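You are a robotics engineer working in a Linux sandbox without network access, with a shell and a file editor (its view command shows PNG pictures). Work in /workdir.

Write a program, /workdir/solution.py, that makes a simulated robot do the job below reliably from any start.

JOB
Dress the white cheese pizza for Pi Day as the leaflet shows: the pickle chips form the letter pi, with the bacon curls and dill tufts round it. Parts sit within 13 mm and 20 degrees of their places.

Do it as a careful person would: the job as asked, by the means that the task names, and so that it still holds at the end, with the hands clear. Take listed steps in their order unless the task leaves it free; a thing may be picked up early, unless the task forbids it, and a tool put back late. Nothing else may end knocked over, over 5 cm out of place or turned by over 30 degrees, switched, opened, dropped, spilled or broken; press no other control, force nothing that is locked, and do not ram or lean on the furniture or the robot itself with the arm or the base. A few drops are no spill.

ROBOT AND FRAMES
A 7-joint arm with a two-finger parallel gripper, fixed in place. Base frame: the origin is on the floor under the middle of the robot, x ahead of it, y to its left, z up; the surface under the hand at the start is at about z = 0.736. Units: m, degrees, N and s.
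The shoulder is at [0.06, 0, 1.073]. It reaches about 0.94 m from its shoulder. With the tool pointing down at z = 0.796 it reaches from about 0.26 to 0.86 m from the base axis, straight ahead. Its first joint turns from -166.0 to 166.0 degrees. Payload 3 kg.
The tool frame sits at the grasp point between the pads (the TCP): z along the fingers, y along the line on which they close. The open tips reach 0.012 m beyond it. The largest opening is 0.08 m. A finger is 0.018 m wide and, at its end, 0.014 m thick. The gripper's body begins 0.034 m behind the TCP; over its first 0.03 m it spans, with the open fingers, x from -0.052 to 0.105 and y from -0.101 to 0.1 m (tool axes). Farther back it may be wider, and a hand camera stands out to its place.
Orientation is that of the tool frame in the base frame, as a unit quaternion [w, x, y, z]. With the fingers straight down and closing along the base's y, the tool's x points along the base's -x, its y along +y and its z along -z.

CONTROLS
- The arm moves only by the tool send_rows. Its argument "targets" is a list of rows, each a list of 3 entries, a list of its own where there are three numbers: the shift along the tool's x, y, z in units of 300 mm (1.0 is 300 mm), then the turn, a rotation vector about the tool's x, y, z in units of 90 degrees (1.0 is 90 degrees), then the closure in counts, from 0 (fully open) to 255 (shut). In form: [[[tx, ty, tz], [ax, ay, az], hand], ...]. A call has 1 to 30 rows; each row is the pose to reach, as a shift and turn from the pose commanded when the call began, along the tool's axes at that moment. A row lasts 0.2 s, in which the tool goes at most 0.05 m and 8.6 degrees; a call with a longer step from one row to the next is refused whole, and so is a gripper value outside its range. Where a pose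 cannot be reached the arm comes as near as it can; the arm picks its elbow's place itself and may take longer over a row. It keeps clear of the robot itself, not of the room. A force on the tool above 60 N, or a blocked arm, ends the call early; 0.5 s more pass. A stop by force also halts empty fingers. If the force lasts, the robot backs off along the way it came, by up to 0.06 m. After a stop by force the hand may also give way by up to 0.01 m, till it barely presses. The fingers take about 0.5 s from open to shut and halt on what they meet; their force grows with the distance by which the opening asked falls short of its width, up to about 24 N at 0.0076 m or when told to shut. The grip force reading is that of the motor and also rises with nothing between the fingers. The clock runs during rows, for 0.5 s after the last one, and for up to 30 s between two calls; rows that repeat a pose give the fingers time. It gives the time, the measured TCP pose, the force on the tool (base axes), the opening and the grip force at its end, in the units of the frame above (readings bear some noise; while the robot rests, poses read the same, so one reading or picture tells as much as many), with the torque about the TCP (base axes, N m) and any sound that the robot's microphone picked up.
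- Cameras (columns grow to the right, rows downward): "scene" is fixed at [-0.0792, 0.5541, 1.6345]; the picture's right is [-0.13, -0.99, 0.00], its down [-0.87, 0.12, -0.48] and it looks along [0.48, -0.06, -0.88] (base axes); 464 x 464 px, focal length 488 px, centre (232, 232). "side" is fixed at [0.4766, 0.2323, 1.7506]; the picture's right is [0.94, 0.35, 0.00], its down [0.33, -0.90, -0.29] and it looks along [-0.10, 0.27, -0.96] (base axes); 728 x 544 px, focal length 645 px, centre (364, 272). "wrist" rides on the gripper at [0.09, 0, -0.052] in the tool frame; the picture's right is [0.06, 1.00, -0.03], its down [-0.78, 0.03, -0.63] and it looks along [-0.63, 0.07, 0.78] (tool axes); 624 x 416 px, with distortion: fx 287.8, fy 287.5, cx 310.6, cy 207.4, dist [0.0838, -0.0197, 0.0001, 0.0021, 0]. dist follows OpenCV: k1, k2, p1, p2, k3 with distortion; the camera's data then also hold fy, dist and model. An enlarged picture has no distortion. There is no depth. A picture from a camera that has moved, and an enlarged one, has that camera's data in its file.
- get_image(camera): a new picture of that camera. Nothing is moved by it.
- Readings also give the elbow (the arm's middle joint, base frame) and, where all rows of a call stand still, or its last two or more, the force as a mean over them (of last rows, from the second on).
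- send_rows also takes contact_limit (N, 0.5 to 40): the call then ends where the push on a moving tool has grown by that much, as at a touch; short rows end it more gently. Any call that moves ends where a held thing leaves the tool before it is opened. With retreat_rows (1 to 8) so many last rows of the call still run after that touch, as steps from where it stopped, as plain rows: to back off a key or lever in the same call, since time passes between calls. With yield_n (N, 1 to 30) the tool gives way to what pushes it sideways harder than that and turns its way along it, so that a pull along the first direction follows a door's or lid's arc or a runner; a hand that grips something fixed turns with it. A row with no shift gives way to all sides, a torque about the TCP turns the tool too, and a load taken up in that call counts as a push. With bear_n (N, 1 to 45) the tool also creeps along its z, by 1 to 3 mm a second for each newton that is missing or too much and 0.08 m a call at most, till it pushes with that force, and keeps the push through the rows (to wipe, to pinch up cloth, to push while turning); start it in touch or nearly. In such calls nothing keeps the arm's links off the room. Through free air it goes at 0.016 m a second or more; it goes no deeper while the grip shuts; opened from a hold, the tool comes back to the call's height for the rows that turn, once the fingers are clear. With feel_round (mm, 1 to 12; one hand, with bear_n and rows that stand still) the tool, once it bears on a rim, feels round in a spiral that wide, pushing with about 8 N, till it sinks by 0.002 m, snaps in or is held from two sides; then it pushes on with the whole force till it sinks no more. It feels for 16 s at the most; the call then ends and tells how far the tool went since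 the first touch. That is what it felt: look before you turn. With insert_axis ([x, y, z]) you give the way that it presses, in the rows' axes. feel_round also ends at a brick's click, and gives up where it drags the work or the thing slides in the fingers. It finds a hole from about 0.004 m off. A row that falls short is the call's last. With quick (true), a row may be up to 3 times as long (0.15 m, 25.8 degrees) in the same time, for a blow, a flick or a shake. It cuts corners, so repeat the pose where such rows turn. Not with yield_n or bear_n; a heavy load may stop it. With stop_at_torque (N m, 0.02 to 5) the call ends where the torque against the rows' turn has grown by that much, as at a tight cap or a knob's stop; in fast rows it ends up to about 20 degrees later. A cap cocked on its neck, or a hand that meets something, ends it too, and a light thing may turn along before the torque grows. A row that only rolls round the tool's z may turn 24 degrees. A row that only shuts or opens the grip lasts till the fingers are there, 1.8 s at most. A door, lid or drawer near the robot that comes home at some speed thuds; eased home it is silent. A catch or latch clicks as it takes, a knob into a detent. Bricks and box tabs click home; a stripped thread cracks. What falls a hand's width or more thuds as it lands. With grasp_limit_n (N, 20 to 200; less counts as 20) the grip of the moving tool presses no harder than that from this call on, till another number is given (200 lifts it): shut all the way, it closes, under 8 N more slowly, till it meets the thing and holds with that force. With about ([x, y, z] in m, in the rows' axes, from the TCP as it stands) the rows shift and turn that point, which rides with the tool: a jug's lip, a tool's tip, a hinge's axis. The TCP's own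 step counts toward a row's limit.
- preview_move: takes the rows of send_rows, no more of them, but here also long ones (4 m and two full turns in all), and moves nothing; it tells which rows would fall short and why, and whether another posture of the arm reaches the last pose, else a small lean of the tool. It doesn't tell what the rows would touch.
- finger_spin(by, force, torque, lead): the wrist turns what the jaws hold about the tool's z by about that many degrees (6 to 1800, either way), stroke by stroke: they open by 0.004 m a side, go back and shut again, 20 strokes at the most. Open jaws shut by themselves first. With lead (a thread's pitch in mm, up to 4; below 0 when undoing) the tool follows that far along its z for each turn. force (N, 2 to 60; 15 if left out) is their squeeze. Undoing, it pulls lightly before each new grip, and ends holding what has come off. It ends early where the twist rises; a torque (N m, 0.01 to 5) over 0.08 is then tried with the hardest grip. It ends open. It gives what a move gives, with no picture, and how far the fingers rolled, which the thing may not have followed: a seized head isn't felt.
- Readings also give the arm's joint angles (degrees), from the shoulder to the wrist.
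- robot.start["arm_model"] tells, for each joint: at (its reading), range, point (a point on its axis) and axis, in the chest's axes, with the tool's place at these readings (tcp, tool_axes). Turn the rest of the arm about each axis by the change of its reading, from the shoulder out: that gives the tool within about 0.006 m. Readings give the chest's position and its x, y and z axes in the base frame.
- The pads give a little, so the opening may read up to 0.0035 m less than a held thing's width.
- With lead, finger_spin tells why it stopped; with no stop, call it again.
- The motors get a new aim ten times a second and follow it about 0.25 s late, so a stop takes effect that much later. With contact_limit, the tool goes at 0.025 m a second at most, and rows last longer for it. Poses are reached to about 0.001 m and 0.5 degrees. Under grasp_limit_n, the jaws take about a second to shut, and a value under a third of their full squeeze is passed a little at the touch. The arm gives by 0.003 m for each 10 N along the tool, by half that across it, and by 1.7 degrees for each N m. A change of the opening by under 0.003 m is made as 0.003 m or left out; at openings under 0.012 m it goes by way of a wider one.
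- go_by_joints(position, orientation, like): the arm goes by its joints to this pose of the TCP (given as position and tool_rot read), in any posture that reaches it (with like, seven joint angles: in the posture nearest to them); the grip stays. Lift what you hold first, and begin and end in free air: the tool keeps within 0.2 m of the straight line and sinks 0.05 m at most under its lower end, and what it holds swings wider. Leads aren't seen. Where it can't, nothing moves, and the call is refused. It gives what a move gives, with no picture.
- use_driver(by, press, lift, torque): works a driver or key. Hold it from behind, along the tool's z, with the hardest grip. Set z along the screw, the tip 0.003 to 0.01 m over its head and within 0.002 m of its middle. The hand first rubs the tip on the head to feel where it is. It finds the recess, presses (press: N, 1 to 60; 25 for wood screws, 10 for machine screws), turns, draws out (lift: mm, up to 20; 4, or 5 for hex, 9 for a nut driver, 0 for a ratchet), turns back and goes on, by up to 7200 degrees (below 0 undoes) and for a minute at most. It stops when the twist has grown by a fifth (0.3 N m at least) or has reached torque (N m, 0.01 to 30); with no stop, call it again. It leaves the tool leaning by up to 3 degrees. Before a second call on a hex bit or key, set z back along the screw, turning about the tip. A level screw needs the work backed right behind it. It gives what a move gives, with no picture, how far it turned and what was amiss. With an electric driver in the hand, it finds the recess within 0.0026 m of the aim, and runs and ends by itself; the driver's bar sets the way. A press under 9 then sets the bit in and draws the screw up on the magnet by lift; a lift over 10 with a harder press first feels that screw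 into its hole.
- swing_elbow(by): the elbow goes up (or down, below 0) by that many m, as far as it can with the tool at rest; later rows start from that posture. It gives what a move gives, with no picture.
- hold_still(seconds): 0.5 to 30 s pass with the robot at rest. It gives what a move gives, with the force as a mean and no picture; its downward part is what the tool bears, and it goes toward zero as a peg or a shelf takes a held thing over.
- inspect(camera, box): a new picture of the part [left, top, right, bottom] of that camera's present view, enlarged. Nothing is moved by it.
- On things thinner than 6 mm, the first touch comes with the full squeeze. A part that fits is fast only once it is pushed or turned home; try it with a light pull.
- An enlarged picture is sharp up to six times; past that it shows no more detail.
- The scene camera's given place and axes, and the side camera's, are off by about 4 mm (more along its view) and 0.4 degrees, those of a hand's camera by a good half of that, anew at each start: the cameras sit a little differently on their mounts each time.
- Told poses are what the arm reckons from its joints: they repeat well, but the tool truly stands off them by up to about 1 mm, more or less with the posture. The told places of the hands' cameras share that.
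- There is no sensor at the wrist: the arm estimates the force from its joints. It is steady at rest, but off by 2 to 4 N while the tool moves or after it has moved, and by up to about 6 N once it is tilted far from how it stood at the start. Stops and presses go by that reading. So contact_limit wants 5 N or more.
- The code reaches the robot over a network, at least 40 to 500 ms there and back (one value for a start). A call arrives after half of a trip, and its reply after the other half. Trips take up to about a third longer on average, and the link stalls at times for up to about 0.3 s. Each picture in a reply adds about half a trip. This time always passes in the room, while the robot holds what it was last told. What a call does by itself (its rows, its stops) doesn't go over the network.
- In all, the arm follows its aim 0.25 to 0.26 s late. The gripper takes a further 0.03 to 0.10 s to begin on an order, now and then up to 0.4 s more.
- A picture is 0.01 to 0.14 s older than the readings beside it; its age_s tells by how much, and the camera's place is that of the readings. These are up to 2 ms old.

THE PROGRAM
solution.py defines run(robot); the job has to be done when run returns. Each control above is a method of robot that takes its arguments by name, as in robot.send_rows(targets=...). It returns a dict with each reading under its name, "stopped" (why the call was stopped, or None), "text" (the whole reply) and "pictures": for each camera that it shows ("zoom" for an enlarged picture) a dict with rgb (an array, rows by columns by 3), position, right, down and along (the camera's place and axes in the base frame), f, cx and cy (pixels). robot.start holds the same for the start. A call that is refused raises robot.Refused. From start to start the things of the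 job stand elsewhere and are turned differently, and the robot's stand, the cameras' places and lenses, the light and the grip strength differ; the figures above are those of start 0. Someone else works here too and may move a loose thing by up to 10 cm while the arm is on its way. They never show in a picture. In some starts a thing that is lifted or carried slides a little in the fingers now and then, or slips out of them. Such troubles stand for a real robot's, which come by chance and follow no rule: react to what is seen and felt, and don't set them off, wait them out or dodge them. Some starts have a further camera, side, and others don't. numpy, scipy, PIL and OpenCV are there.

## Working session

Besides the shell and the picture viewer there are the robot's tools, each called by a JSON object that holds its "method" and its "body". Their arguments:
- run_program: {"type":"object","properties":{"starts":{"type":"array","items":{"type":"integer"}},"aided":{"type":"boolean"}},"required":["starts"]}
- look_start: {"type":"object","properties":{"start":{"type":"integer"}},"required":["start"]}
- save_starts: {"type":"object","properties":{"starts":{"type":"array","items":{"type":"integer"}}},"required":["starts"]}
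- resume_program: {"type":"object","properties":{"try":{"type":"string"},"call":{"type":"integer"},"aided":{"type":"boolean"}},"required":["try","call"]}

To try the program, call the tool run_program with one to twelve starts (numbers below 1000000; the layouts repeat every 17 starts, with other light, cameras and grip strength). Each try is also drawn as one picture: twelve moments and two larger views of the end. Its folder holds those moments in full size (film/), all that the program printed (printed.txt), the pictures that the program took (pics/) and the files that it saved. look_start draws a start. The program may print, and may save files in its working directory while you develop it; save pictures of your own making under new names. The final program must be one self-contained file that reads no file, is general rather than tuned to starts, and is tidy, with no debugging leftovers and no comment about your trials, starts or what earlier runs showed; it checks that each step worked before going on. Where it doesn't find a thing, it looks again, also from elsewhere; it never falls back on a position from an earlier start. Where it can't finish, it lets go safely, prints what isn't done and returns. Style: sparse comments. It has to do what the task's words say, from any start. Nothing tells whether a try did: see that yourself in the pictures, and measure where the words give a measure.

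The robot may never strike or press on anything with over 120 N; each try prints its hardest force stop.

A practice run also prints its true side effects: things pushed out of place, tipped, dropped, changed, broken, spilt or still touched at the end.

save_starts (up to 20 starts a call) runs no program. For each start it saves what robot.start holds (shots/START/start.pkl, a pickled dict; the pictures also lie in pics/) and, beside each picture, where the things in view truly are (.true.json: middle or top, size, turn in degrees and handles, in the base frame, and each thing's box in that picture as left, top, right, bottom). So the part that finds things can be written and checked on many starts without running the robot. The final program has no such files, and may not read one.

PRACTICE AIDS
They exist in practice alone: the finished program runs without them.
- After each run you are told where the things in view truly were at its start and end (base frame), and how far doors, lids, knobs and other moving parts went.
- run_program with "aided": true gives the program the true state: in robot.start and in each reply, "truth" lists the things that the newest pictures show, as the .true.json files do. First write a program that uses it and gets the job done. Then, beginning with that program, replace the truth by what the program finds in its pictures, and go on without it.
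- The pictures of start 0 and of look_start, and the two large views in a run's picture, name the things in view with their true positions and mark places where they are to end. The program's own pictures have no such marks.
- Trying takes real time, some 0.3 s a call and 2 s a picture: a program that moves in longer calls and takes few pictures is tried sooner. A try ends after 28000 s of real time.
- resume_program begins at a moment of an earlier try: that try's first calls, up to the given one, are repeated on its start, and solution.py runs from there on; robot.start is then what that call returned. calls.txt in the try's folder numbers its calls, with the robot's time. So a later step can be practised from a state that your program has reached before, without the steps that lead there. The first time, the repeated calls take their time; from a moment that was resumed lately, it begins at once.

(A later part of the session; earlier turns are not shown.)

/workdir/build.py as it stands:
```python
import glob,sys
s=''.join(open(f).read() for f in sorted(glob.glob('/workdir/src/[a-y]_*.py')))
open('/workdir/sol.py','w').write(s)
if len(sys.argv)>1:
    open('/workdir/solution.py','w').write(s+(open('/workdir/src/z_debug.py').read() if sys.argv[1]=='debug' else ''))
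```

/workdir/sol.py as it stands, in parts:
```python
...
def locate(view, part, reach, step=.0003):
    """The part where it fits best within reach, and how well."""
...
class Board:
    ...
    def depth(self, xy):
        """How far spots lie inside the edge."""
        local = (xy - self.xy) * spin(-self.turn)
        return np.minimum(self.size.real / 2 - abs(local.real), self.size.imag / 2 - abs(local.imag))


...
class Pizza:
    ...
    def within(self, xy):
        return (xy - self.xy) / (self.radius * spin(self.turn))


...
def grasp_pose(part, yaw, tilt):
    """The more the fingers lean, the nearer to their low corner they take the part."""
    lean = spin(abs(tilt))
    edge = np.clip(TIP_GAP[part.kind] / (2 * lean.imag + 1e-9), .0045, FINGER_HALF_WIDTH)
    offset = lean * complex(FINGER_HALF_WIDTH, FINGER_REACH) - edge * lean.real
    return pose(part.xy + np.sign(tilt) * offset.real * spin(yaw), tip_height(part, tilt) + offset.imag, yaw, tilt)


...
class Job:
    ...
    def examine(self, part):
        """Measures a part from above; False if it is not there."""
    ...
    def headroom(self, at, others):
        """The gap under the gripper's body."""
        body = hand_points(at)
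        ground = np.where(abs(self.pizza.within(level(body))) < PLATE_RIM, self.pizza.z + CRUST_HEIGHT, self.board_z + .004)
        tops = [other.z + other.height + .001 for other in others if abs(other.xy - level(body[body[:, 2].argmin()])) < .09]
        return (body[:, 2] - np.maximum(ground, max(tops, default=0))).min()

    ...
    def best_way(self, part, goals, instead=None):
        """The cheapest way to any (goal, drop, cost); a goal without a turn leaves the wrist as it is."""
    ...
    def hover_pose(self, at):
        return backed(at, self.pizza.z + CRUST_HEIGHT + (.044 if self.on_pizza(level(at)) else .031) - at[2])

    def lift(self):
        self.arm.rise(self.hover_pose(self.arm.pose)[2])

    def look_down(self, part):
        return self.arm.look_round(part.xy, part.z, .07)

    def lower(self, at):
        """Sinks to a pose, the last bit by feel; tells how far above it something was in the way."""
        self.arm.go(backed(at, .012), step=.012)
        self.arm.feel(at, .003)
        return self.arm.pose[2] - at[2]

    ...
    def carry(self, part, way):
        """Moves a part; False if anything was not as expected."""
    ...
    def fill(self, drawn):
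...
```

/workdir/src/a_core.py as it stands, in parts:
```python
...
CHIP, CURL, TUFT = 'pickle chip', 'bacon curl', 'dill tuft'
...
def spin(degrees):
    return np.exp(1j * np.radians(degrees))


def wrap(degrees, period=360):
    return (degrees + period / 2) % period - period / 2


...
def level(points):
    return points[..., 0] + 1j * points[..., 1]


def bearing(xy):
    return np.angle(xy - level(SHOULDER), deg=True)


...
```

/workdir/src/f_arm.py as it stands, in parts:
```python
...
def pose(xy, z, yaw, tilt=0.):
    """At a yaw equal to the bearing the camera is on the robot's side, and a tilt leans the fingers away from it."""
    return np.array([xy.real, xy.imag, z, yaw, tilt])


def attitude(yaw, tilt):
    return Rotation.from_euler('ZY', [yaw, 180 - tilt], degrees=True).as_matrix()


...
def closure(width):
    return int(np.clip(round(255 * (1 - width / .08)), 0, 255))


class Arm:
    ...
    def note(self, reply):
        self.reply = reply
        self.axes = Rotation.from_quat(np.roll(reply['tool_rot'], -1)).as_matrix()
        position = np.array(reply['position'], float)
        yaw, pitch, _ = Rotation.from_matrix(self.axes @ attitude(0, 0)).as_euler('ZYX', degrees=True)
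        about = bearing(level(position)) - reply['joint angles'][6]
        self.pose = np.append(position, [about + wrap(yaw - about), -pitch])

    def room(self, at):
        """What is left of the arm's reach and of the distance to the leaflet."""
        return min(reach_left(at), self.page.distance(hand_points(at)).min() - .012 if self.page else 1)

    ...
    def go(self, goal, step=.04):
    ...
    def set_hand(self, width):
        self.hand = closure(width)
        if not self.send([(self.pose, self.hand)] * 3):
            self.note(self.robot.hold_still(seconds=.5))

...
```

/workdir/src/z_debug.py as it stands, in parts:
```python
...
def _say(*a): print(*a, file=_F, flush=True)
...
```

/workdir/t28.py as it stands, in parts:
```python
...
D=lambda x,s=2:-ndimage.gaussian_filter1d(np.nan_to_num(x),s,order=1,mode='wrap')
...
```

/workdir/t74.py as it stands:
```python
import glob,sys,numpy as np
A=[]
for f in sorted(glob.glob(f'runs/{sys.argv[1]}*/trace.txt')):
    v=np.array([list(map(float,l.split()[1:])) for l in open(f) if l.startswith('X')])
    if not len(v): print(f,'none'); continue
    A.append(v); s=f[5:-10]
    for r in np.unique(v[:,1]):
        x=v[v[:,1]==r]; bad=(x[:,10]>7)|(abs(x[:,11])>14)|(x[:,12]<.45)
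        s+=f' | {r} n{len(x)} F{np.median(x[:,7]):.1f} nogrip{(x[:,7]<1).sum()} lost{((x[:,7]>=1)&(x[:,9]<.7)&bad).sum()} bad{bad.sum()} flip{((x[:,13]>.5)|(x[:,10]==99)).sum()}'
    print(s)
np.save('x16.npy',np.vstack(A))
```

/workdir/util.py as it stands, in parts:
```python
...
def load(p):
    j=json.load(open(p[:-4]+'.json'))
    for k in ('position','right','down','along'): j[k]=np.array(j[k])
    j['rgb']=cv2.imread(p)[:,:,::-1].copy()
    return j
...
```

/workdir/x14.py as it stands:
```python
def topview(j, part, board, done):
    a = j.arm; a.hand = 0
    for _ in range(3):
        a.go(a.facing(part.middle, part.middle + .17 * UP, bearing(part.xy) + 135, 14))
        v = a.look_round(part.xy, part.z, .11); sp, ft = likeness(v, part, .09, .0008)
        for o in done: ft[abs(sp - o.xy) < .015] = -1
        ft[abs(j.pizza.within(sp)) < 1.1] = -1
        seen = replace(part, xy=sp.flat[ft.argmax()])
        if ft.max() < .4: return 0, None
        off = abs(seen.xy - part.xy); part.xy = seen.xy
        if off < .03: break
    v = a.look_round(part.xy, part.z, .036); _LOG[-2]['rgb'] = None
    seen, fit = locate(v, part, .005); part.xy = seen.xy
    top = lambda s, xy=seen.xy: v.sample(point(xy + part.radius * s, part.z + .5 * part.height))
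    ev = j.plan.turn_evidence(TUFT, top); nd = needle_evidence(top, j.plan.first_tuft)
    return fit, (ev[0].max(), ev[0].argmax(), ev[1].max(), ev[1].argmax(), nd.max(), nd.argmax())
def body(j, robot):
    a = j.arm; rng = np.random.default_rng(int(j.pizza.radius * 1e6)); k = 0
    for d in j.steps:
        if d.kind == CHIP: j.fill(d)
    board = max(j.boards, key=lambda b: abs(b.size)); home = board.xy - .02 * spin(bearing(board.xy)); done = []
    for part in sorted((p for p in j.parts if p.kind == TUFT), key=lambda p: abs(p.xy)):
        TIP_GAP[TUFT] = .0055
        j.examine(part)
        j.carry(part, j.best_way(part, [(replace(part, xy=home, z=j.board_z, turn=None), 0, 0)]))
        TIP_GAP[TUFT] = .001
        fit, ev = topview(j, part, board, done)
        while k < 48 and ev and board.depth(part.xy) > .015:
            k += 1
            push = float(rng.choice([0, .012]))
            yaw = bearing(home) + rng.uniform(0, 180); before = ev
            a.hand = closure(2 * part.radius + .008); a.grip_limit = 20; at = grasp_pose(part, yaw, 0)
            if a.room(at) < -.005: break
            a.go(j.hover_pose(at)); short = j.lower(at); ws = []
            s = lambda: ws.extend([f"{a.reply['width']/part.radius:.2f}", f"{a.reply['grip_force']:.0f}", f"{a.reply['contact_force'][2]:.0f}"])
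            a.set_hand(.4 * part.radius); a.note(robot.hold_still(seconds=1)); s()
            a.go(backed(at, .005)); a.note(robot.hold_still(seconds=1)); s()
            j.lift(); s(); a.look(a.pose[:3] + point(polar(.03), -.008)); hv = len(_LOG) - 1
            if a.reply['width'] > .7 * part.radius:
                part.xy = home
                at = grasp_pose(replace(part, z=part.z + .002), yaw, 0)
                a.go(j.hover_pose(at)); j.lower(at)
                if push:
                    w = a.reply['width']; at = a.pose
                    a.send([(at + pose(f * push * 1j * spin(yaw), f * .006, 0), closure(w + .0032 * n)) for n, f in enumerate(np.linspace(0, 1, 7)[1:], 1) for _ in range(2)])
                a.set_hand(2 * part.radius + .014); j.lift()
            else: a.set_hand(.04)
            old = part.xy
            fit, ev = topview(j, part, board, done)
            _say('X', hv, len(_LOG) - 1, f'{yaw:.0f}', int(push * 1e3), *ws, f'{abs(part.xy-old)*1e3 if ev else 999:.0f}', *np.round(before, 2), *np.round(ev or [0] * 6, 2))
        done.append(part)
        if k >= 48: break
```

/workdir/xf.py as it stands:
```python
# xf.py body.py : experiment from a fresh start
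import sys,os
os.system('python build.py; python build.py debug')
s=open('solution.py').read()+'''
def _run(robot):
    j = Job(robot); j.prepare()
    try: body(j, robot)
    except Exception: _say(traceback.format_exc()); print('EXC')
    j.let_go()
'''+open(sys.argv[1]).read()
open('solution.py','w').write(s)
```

{"method": "run_program", "body": {"starts": [86,94,101,64,103,106,107,90], "aided": true}}

```text
start 86: the program ran to its end; ended at 5493 s after 3317 calls; force stops 0; side effects: pi dill on the floor; picture: runs/074_start86/film.png
truly, at the start (base frame, m): pickle chip middle [0.249, 0.598, 0.759], turned -31.0 degrees; pickle chip middle [0.204, 0.628, 0.759], turned -78.0 degrees; pickle chip middle [0.161, 0.659, 0.759], turned 161.0 degrees; pickle chip middle [0.122, 0.691, 0.759], turned -132.0 degrees; pickle chip middle [0.281, 0.643, 0.759], turned 107.0 degrees; pickle chip middle [0.238, 0.671, 0.759], turned -39.0 degrees; pickle chip middle [0.194, 0.702, 0.759], turned -16.0 degrees; pickle chip middle [0.152, 0.737, 0.759], turned 167.0 degrees; pickle chip middle [0.313, 0.685, 0.759], turned -135.0 degrees; pickle chip middle [0.271, 0.716, 0.759], turned 150.0 degrees; pickle chip middle [0.226, 0.745, 0.759], turned -35.0 degrees; pickle chip middle [0.183, 0.778, 0.759], turned -99.0 degrees; pickle chip middle [0.344, 0.727, 0.759], turned -163.0 degrees; bacon curl middle [0.595, 0.25, 0.762], turned -27.0 degrees; bacon curl middle [0.635, 0.25, 0.762], turned -61.0 degrees; bacon curl middle [0.705, 0.317, 0.762], turned 167.0 degrees
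truly, at the end (base frame, m): pickle chip middle [0.491, 0.587, 0.779], turned -96.0 degrees; pickle chip middle [0.513, 0.56, 0.779], turned -95.0 degrees; pickle chip middle [0.398, 0.454, 0.779], turned 81.0 degrees; pickle chip middle [0.419, 0.549, 0.779], turned -95.0 degrees; pickle chip middle [0.412, 0.483, 0.779], turned 87.0 degrees; pickle chip middle [0.448, 0.539, 0.779], turned -96.0 degrees; pickle chip middle [0.505, 0.504, 0.779], turned -91.0 degrees; pickle chip middle [0.499, 0.442, 0.779], turned 84.0 degrees; pickle chip middle [0.502, 0.472, 0.779], turned -95.0 degrees; pickle chip middle [0.508, 0.532, 0.779], turned 86.0 degrees; pickle chip middle [0.472, 0.48, 0.779], turned -95.0 degrees; pickle chip middle [0.479, 0.534, 0.779], turned -94.0 degrees; pickle chip middle [0.442, 0.482, 0.779], turned -95.0 degrees; bacon curl middle [0.595, 0.25, 0.762], turned -27.0 degrees; bacon curl middle [0.635, 0.25, 0.762], turned -61.0 degrees; bacon curl middle [0.705, 0.317, 0.762], turned 167.0 degrees

start 94: the program ran to its end; ended at 4574 s after 2964 calls; force stops 0; side effects: none; picture: runs/074_start94/film.png
truly, at the start (base frame, m): pickle chip middle [0.283, 0.511, 0.751], turned -41.0 degrees; pickle chip middle [0.243, 0.55, 0.751], turned -89.0 degrees; pickle chip middle [0.207, 0.588, 0.751], turned 151.0 degrees; pickle chip middle [0.173, 0.628, 0.751], turned -142.0 degrees; pickle chip middle [0.323, 0.55, 0.751], turned 96.0 degrees; pickle chip middle [0.285, 0.586, 0.751], turned -49.0 degrees; pickle chip middle [0.247, 0.625, 0.751], turned -27.0 degrees; pickle chip middle [0.212, 0.668, 0.751], turned 156.0 degrees; pickle chip middle [0.363, 0.586, 0.751], turned -145.0 degrees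; pickle chip middle [0.327, 0.625, 0.751], turned 140.0 degrees; pickle chip middle [0.287, 0.663, 0.751], turned -46.0 degrees; pickle chip middle [0.25, 0.703, 0.751], turned -110.0 degrees; pickle chip middle [0.402, 0.622, 0.751], turned -173.0 degrees; bacon curl middle [0.751, 0.191, 0.753], turned 19.0 degrees; bacon curl middle [0.778, 0.285, 0.753], turned 137.0 degrees; bacon curl middle [0.773, 0.324, 0.753], turned -8.0 degrees
truly, at the end (base frame, m): pickle chip middle [0.635, 0.505, 0.77], turned -109.0 degrees; pickle chip middle [0.651, 0.475, 0.77], turned -107.0 degrees; pickle chip middle [0.519, 0.4, 0.77], turned 70.0 degrees; pickle chip middle [0.585, 0.47, 0.77], turned -106.0 degrees; pickle chip middle [0.538, 0.423, 0.77], turned 72.0 degrees; pickle chip middle [0.561, 0.485, 0.77], turned -109.0 degrees; pickle chip middle [0.641, 0.451, 0.77], turned -109.0 degrees; pickle chip middle [0.594, 0.408, 0.77], turned -107.0 degrees; pickle chip middle [0.621, 0.396, 0.77], turned -108.0 degrees; pickle chip middle [0.631, 0.423, 0.77], turned 72.0 degrees; pickle chip middle [0.611, 0.367, 0.77], turned -108.0 degrees; pickle chip middle [0.566, 0.417, 0.77], turned -108.0 degrees; pickle chip middle [0.612, 0.458, 0.77], turned -108.0 degrees; bacon curl middle [0.751, 0.191, 0.753], turned 19.0 degrees; bacon curl middle [0.778, 0.285, 0.753], turned 137.0 degrees; bacon curl middle [0.773, 0.324, 0.753], turned -8.0 degrees

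start 101: the program ran to its end; ended at 3578 s after 2146 calls; force stops 0; side effects: none; picture: runs/074_start101/film.png
truly, at the start (base frame, m): pickle chip middle [0.238, 0.563, 0.745], turned -24.0 degrees; pickle chip middle [0.189, 0.588, 0.745], turned -72.0 degrees; pickle chip middle [0.144, 0.614, 0.745], turned 168.0 degrees; pickle chip middle [0.101, 0.641, 0.745], turned -126.0 degrees; pickle chip middle [0.264, 0.61, 0.745], turned 113.0 degrees; pickle chip middle [0.219, 0.634, 0.745], turned -32.0 degrees; pickle chip middle [0.172, 0.66, 0.745], turned -10.0 degrees; pickle chip middle [0.126, 0.69, 0.745], turned 173.0 degrees; pickle chip middle [0.292, 0.656, 0.745], turned -128.0 degrees; pickle chip middle [0.247, 0.682, 0.745], turned 157.0 degrees; pickle chip middle [0.198, 0.706, 0.745], turned -29.0 degrees; pickle chip middle [0.152, 0.734, 0.745], turned -93.0 degrees; pickle chip middle [0.318, 0.701, 0.745], turned -156.0 degrees; bacon curl middle [0.622, 0.307, 0.748], turned 3.0 degrees; bacon curl middle [0.659, 0.348, 0.748], turned -53.0 degrees; bacon curl middle [0.731, 0.418, 0.748], turned 8.0 degrees
truly, at the end (base frame, m): pickle chip middle [0.42, 0.539, 0.766], turned -6.0 degrees; pickle chip middle [0.445, 0.564, 0.766], turned -6.0 degrees; pickle chip middle [0.555, 0.442, 0.766], turned 171.0 degrees; pickle chip middle [0.527, 0.455, 0.766], turned 172.0 degrees; pickle chip middle [0.474, 0.559, 0.766], turned 175.0 degrees; pickle chip middle [0.538, 0.551, 0.766], turned -7.0 degrees; pickle chip middle [0.571, 0.547, 0.766], turned -6.0 degrees; pickle chip middle [0.507, 0.554, 0.766], turned 173.0 degrees; pickle chip middle [0.468, 0.494, 0.766], turned 175.0 degrees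; pickle chip middle [0.457, 0.464, 0.766], turned 174.0 degrees; pickle chip middle [0.53, 0.518, 0.766], turned -6.0 degrees; pickle chip middle [0.474, 0.525, 0.766], turned 174.0 degrees; pickle chip middle [0.527, 0.487, 0.766], turned 175.0 degrees; bacon curl middle [0.622, 0.307, 0.748], turned 3.0 degrees; bacon curl middle [0.659, 0.348, 0.748], turned -53.0 degrees; bacon curl middle [0.731, 0.418, 0.748], turned 8.0 degrees
EXC

start 64: the program ran to its end; ended at 797 s after 528 calls; force stops 0; side effects: none; picture: runs/074_start64/film.png
truly, at the start (base frame, m): pickle chip middle [0.293, 0.513, 0.747], turned -50.0 degrees; pickle chip middle [0.259, 0.558, 0.747], turned -98.0 degrees; pickle chip middle [0.229, 0.603, 0.747], turned 142.0 degrees; pickle chip middle [0.201, 0.648, 0.747], turned -151.0 degrees; pickle chip middle [0.339, 0.546, 0.747], turned 87.0 degrees; pickle chip middle [0.307, 0.589, 0.747], turned -58.0 degrees; pickle chip middle [0.275, 0.634, 0.747], turned -36.0 degrees; pickle chip middle [0.246, 0.682, 0.747], turned 147.0 degrees; pickle chip middle [0.385, 0.576, 0.747], turned -154.0 degrees; pickle chip middle [0.355, 0.621, 0.747], turned 131.0 degrees; pickle chip middle [0.321, 0.665, 0.747], turned -55.0 degrees; pickle chip middle [0.29, 0.711, 0.747], turned -119.0 degrees; pickle chip middle [0.43, 0.606, 0.747], turned 178.0 degrees; bacon curl middle [0.64, 0.197, 0.75], turned 118.0 degrees; bacon curl middle [0.695, 0.235, 0.75], turned -31.0 degrees; bacon curl middle [0.728, 0.28, 0.75], turned -136.0 degrees
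truly, at the end (base frame, m): pickle chip middle [0.478, 0.492, 0.769], turned -33.0 degrees; pickle chip middle [0.514, 0.503, 0.769], turned 149.0 degrees; pickle chip middle [0.534, 0.364, 0.769], turned 146.0 degrees; pickle chip middle [0.619, 0.426, 0.769], turned 147.0 degrees; pickle chip middle [0.553, 0.338, 0.769], turned 142.0 degrees; pickle chip middle [0.538, 0.483, 0.769], turned -34.0 degrees; pickle chip middle [0.564, 0.464, 0.769], turned -35.0 degrees; pickle chip middle [0.57, 0.42, 0.769], turned 146.0 degrees; pickle chip middle [0.591, 0.445, 0.769], turned 146.0 degrees; pickle chip middle [0.551, 0.392, 0.769], turned 145.0 degrees; pickle chip middle [0.475, 0.406, 0.769], turned -34.0 degrees; pickle chip middle [0.521, 0.454, 0.769], turned 147.0 degrees; pickle chip middle [0.5, 0.428, 0.769], turned 148.0 degrees; bacon curl middle [0.64, 0.197, 0.75], turned 118.0 degrees; bacon curl middle [0.695, 0.235, 0.75], turned -31.0 degrees; bacon curl middle [0.728, 0.28, 0.75], turned -136.0 degrees

start 103: the program ran to its end; ended at 5888 s after 3254 calls; force stops 0; side effects: none; picture: runs/074_start103/film.png
truly, at the start (base frame, m): pickle chip middle [0.249, 0.598, 0.759], turned -31.0 degrees; pickle chip middle [0.204, 0.628, 0.759], turned -78.0 degrees; pickle chip middle [0.161, 0.659, 0.759], turned 161.0 degrees; pickle chip middle [0.122, 0.691, 0.759], turned -132.0 degrees; pickle chip middle [0.281, 0.643, 0.759], turned 107.0 degrees; pickle chip middle [0.238, 0.671, 0.759], turned -39.0 degrees; pickle chip middle [0.194, 0.702, 0.759], turned -16.0 degrees; pickle chip middle [0.152, 0.737, 0.759], turned 167.0 degrees; pickle chip middle [0.313, 0.685, 0.759], turned -135.0 degrees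; pickle chip middle [0.271, 0.716, 0.759], turned 150.0 degrees; pickle chip middle [0.226, 0.745, 0.759], turned -35.0 degrees; pickle chip middle [0.183, 0.778, 0.759], turned -99.0 degrees; pickle chip middle [0.344, 0.726, 0.759], turned -163.0 degrees; bacon curl middle [0.595, 0.25, 0.762], turned -27.0 degrees; bacon curl middle [0.635, 0.25, 0.762], turned -61.0 degrees; bacon curl middle [0.705, 0.317, 0.762], turned 167.0 degrees
truly, at the end (base frame, m): pickle chip middle [0.492, 0.585, 0.779], turned -96.0 degrees; pickle chip middle [0.512, 0.558, 0.779], turned -92.0 degrees; pickle chip middle [0.396, 0.455, 0.779], turned 81.0 degrees; pickle chip middle [0.448, 0.539, 0.779], turned -95.0 degrees; pickle chip middle [0.41, 0.483, 0.779], turned 85.0 degrees; pickle chip middle [0.418, 0.55, 0.779], turned -96.0 degrees; pickle chip middle [0.508, 0.529, 0.779], turned -96.0 degrees; pickle chip middle [0.497, 0.442, 0.779], turned 84.0 degrees; pickle chip middle [0.502, 0.471, 0.779], turned -97.0 degrees; pickle chip middle [0.504, 0.501, 0.779], turned 85.0 degrees; pickle chip middle [0.471, 0.479, 0.779], turned -96.0 degrees; pickle chip middle [0.443, 0.482, 0.779], turned -94.0 degrees; pickle chip middle [0.478, 0.533, 0.779], turned -96.0 degrees; bacon curl middle [0.595, 0.25, 0.762], turned -27.0 degrees; bacon curl middle [0.635, 0.25, 0.762], turned -61.0 degrees; bacon curl middle [0.705, 0.317, 0.762], turned 167.0 degrees

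start 106: the program ran to its end; ended at 839 s after 504 calls; force stops 0; side effects: none; picture: runs/074_start106/film.png
truly, at the start (base frame, m): pickle chip middle [0.368, 0.586, 0.756], turned -38.0 degrees; pickle chip middle [0.32, 0.627, 0.756], turned -86.0 degrees; pickle chip middle [0.276, 0.67, 0.756], turned 154.0 degrees; pickle chip middle [0.235, 0.712, 0.756], turned -139.0 degrees; pickle chip middle [0.41, 0.632, 0.756], turned 99.0 degrees; pickle chip middle [0.366, 0.672, 0.756], turned -46.0 degrees; pickle chip middle [0.32, 0.714, 0.756], turned -24.0 degrees; pickle chip middle [0.277, 0.76, 0.756], turned 159.0 degrees; pickle chip middle [0.454, 0.676, 0.756], turned -142.0 degrees; pickle chip middle [0.41, 0.718, 0.756], turned 143.0 degrees; pickle chip middle [0.363, 0.758, 0.756], turned -43.0 degrees; pickle chip middle [0.319, 0.802, 0.756], turned -107.0 degrees; pickle chip middle [0.496, 0.719, 0.756], turned -170.0 degrees; bacon curl middle [0.681, 0.189, 0.757], turned 140.0 degrees; bacon curl middle [0.73, 0.224, 0.757], turned -115.0 degrees; bacon curl middle [0.766, 0.304, 0.757], turned -115.0 degrees
truly, at the end (base frame, m): pickle chip middle [0.594, 0.485, 0.775], turned -98.0 degrees; pickle chip middle [0.617, 0.461, 0.775], turned -96.0 degrees; pickle chip middle [0.5, 0.362, 0.775], turned 79.0 degrees; pickle chip middle [0.552, 0.441, 0.775], turned -96.0 degrees; pickle chip middle [0.515, 0.391, 0.775], turned 83.0 degrees; pickle chip middle [0.524, 0.452, 0.775], turned -96.0 degrees; pickle chip middle [0.601, 0.375, 0.775], turned -97.0 degrees; pickle chip middle [0.571, 0.383, 0.775], turned 83.0 degrees; pickle chip middle [0.606, 0.405, 0.775], turned -97.0 degrees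; pickle chip middle [0.61, 0.435, 0.775], turned 82.0 degrees; pickle chip middle [0.58, 0.435, 0.775], turned -96.0 degrees; pickle chip middle [0.544, 0.387, 0.775], turned -92.0 degrees; pickle chip middle [0.597, 0.347, 0.775], turned -97.0 degrees; bacon curl middle [0.681, 0.189, 0.757], turned 140.0 degrees; bacon curl middle [0.73, 0.224, 0.757], turned -115.0 degrees; bacon curl middle [0.766, 0.304, 0.757], turned -115.0 degrees
EXC

start 107: the program ran to its end; ended at 683 s after 440 calls; force stops 0; side effects: none; picture: runs/074_start107/film.png
truly, at the start (base frame, m): pickle chip middle [0.27, 0.586, 0.745], turned -28.0 degrees; pickle chip middle [0.215, 0.619, 0.745], turned -75.0 degrees; pickle chip middle [0.164, 0.652, 0.745], turned 164.0 degrees; pickle chip middle [0.116, 0.687, 0.745], turned -129.0 degrees; pickle chip middle [0.304, 0.64, 0.745], turned 110.0 degrees; pickle chip middle [0.253, 0.671, 0.745], turned -36.0 degrees; pickle chip middle [0.2, 0.704, 0.745], turned -13.0 degrees; pickle chip middle [0.149, 0.742, 0.745], turned 170.0 degrees; pickle chip middle [0.339, 0.692, 0.745], turned -132.0 degrees; pickle chip middle [0.288, 0.725, 0.745], turned 153.0 degrees; pickle chip middle [0.234, 0.756, 0.745], turned -32.0 degrees; pickle chip middle [0.182, 0.792, 0.745], turned -96.0 degrees; pickle chip middle [0.373, 0.742, 0.745], turned -160.0 degrees; bacon curl middle [0.665, 0.337, 0.747], turned -137.0 degrees; bacon curl middle [0.716, 0.375, 0.747], turned 151.0 degrees; bacon curl middle [0.785, 0.417, 0.747], turned -129.0 degrees
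truly, at the end (base frame, m): pickle chip middle [0.421, 0.581, 0.765], turned -15.0 degrees; pickle chip middle [0.451, 0.604, 0.765], turned -13.0 degrees; pickle chip middle [0.547, 0.462, 0.765], turned 163.0 degrees; pickle chip middle [0.574, 0.567, 0.765], turned 166.0 degrees; pickle chip middle [0.519, 0.482, 0.765], turned 166.0 degrees; pickle chip middle [0.512, 0.585, 0.765], turned -15.0 degrees; pickle chip middle [0.543, 0.576, 0.765], turned -13.0 degrees; pickle chip middle [0.448, 0.5, 0.765], turned 166.0 degrees; pickle chip middle [0.48, 0.593, 0.765], turned 169.0 degrees; pickle chip middle [0.464, 0.53, 0.765], turned 167.0 degrees; pickle chip middle [0.522, 0.513, 0.765], turned -14.0 degrees; pickle chip middle [0.475, 0.561, 0.765], turned 168.0 degrees; pickle chip middle [0.531, 0.545, 0.765], turned 166.0 degrees; bacon curl middle [0.665, 0.337, 0.747], turned -137.0 degrees; bacon curl middle [0.716, 0.375, 0.747], turned 151.0 degrees; bacon curl middle [0.785, 0.417, 0.747], turned -129.0 degrees
EXC

start 90: the program ran to its end; ended at 807 s after 541 calls; force stops 0; side effects: pi dill on the floor; picture: runs/074_start90/film.png
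truly, at the start (base frame, m): pickle chip middle [0.27, 0.586, 0.745], turned -28.0 degrees; pickle chip middle [0.215, 0.619, 0.745], turned -75.0 degrees; pickle chip middle [0.164, 0.652, 0.745], turned 164.0 degrees; pickle chip middle [0.116, 0.687, 0.745], turned -129.0 degrees; pickle chip middle [0.304, 0.64, 0.745], turned 110.0 degrees; pickle chip middle [0.253, 0.671, 0.745], turned -36.0 degrees; pickle chip middle [0.2, 0.704, 0.745], turned -13.0 degrees; pickle chip middle [0.149, 0.742, 0.745], turned 170.0 degrees; pickle chip middle [0.339, 0.692, 0.745], turned -132.0 degrees; pickle chip middle [0.288, 0.725, 0.745], turned 153.0 degrees; pickle chip middle [0.234, 0.756, 0.745], turned -32.0 degrees; pickle chip middle [0.182, 0.792, 0.745], turned -96.0 degrees; pickle chip middle [0.373, 0.742, 0.745], turned -160.0 degrees; bacon curl middle [0.665, 0.337, 0.747], turned -137.0 degrees; bacon curl middle [0.716, 0.375, 0.747], turned 151.0 degrees; bacon curl middle [0.785, 0.417, 0.747], turned -129.0 degrees
truly, at the end (base frame, m): pickle chip middle [0.424, 0.584, 0.765], turned -14.0 degrees; pickle chip middle [0.449, 0.602, 0.765], turned -14.0 degrees; pickle chip middle [0.544, 0.462, 0.765], turned 164.0 degrees; pickle chip middle [0.575, 0.566, 0.765], turned 165.0 degrees; pickle chip middle [0.518, 0.481, 0.765], turned 165.0 degrees; pickle chip middle [0.512, 0.583, 0.765], turned -14.0 degrees; pickle chip middle [0.544, 0.574, 0.765], turned -15.0 degrees; pickle chip middle [0.475, 0.56, 0.765], turned 165.0 degrees; pickle chip middle [0.481, 0.593, 0.765], turned 166.0 degrees; pickle chip middle [0.463, 0.529, 0.765], turned 164.0 degrees; pickle chip middle [0.449, 0.501, 0.765], turned -14.0 degrees; pickle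 chip middle [0.532, 0.545, 0.765], turned 165.0 degrees; pickle chip middle [0.522, 0.514, 0.765], turned 165.0 degrees; bacon curl middle [0.665, 0.337, 0.747], turned -137.0 degrees; bacon curl middle [0.716, 0.375, 0.747], turned 151.0 degrees; bacon curl middle [0.785, 0.417, 0.747], turned -129.0 degrees
EXC
```

```bash
cd /workdir && python build.py clean; python t74.py 074
```

```text
074_start101 | 1.6 n44 F10.9 nogrip0 lost1 bad1 flip0 | 1.64 n43 F6.0 nogrip0 lost1 bad1 flip0 | 1.68 n43 F4.8 nogrip0 lost3 bad3 flip0
074_start103 | 1.6 n70 F7.2 nogrip0 lost0 bad0 flip0 | 1.64 n70 F6.1 nogrip0 lost0 bad0 flip0 | 1.68 n70 F3.9 nogrip0 lost1 bad1 flip0
074_start106 | 1.6 n4 F13.4 nogrip0 lost0 bad0 flip0 | 1.64 n4 F8.2 nogrip0 lost0 bad0 flip0 | 1.68 n4 F7.8 nogrip0 lost1 bad1 flip0
074_start107 | 1.6 n3 F11.6 nogrip0 lost0 bad0 flip0 | 1.64 n3 F12.0 nogrip0 lost1 bad1 flip1 | 1.68 n2 F7.5 nogrip0 lost0 bad0 flip0
074_start64 | 1.6 n6 F12.4 nogrip0 lost2 bad2 flip0 | 1.64 n5 F7.8 nogrip0 lost1 bad1 flip1 | 1.68 n5 F5.5 nogrip0 lost0 bad0 flip0
074_start86 | 1.6 n70 F8.9 nogrip3 lost2 bad3 flip1 | 1.64 n70 F6.2 nogrip2 lost0 bad3 flip0 | 1.68 n70 F4.3 nogrip0 lost0 bad1 flip0
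074_start90 | 1.6 n6 F5.2 nogrip0 lost0 bad0 flip0 | 1.64 n6 F4.1 nogrip0 lost0 bad0 flip0 | 1.68 n6 F2.5 nogrip0 lost1 bad1 flip0
074_start94 | 1.6 n62 F9.5 nogrip0 lost2 bad2 flip1 | 1.64 n61 F8.9 nogrip0 lost1 bad1 flip0 | 1.68 n61 F5.5 nogrip0 lost2 bad2 flip0
```

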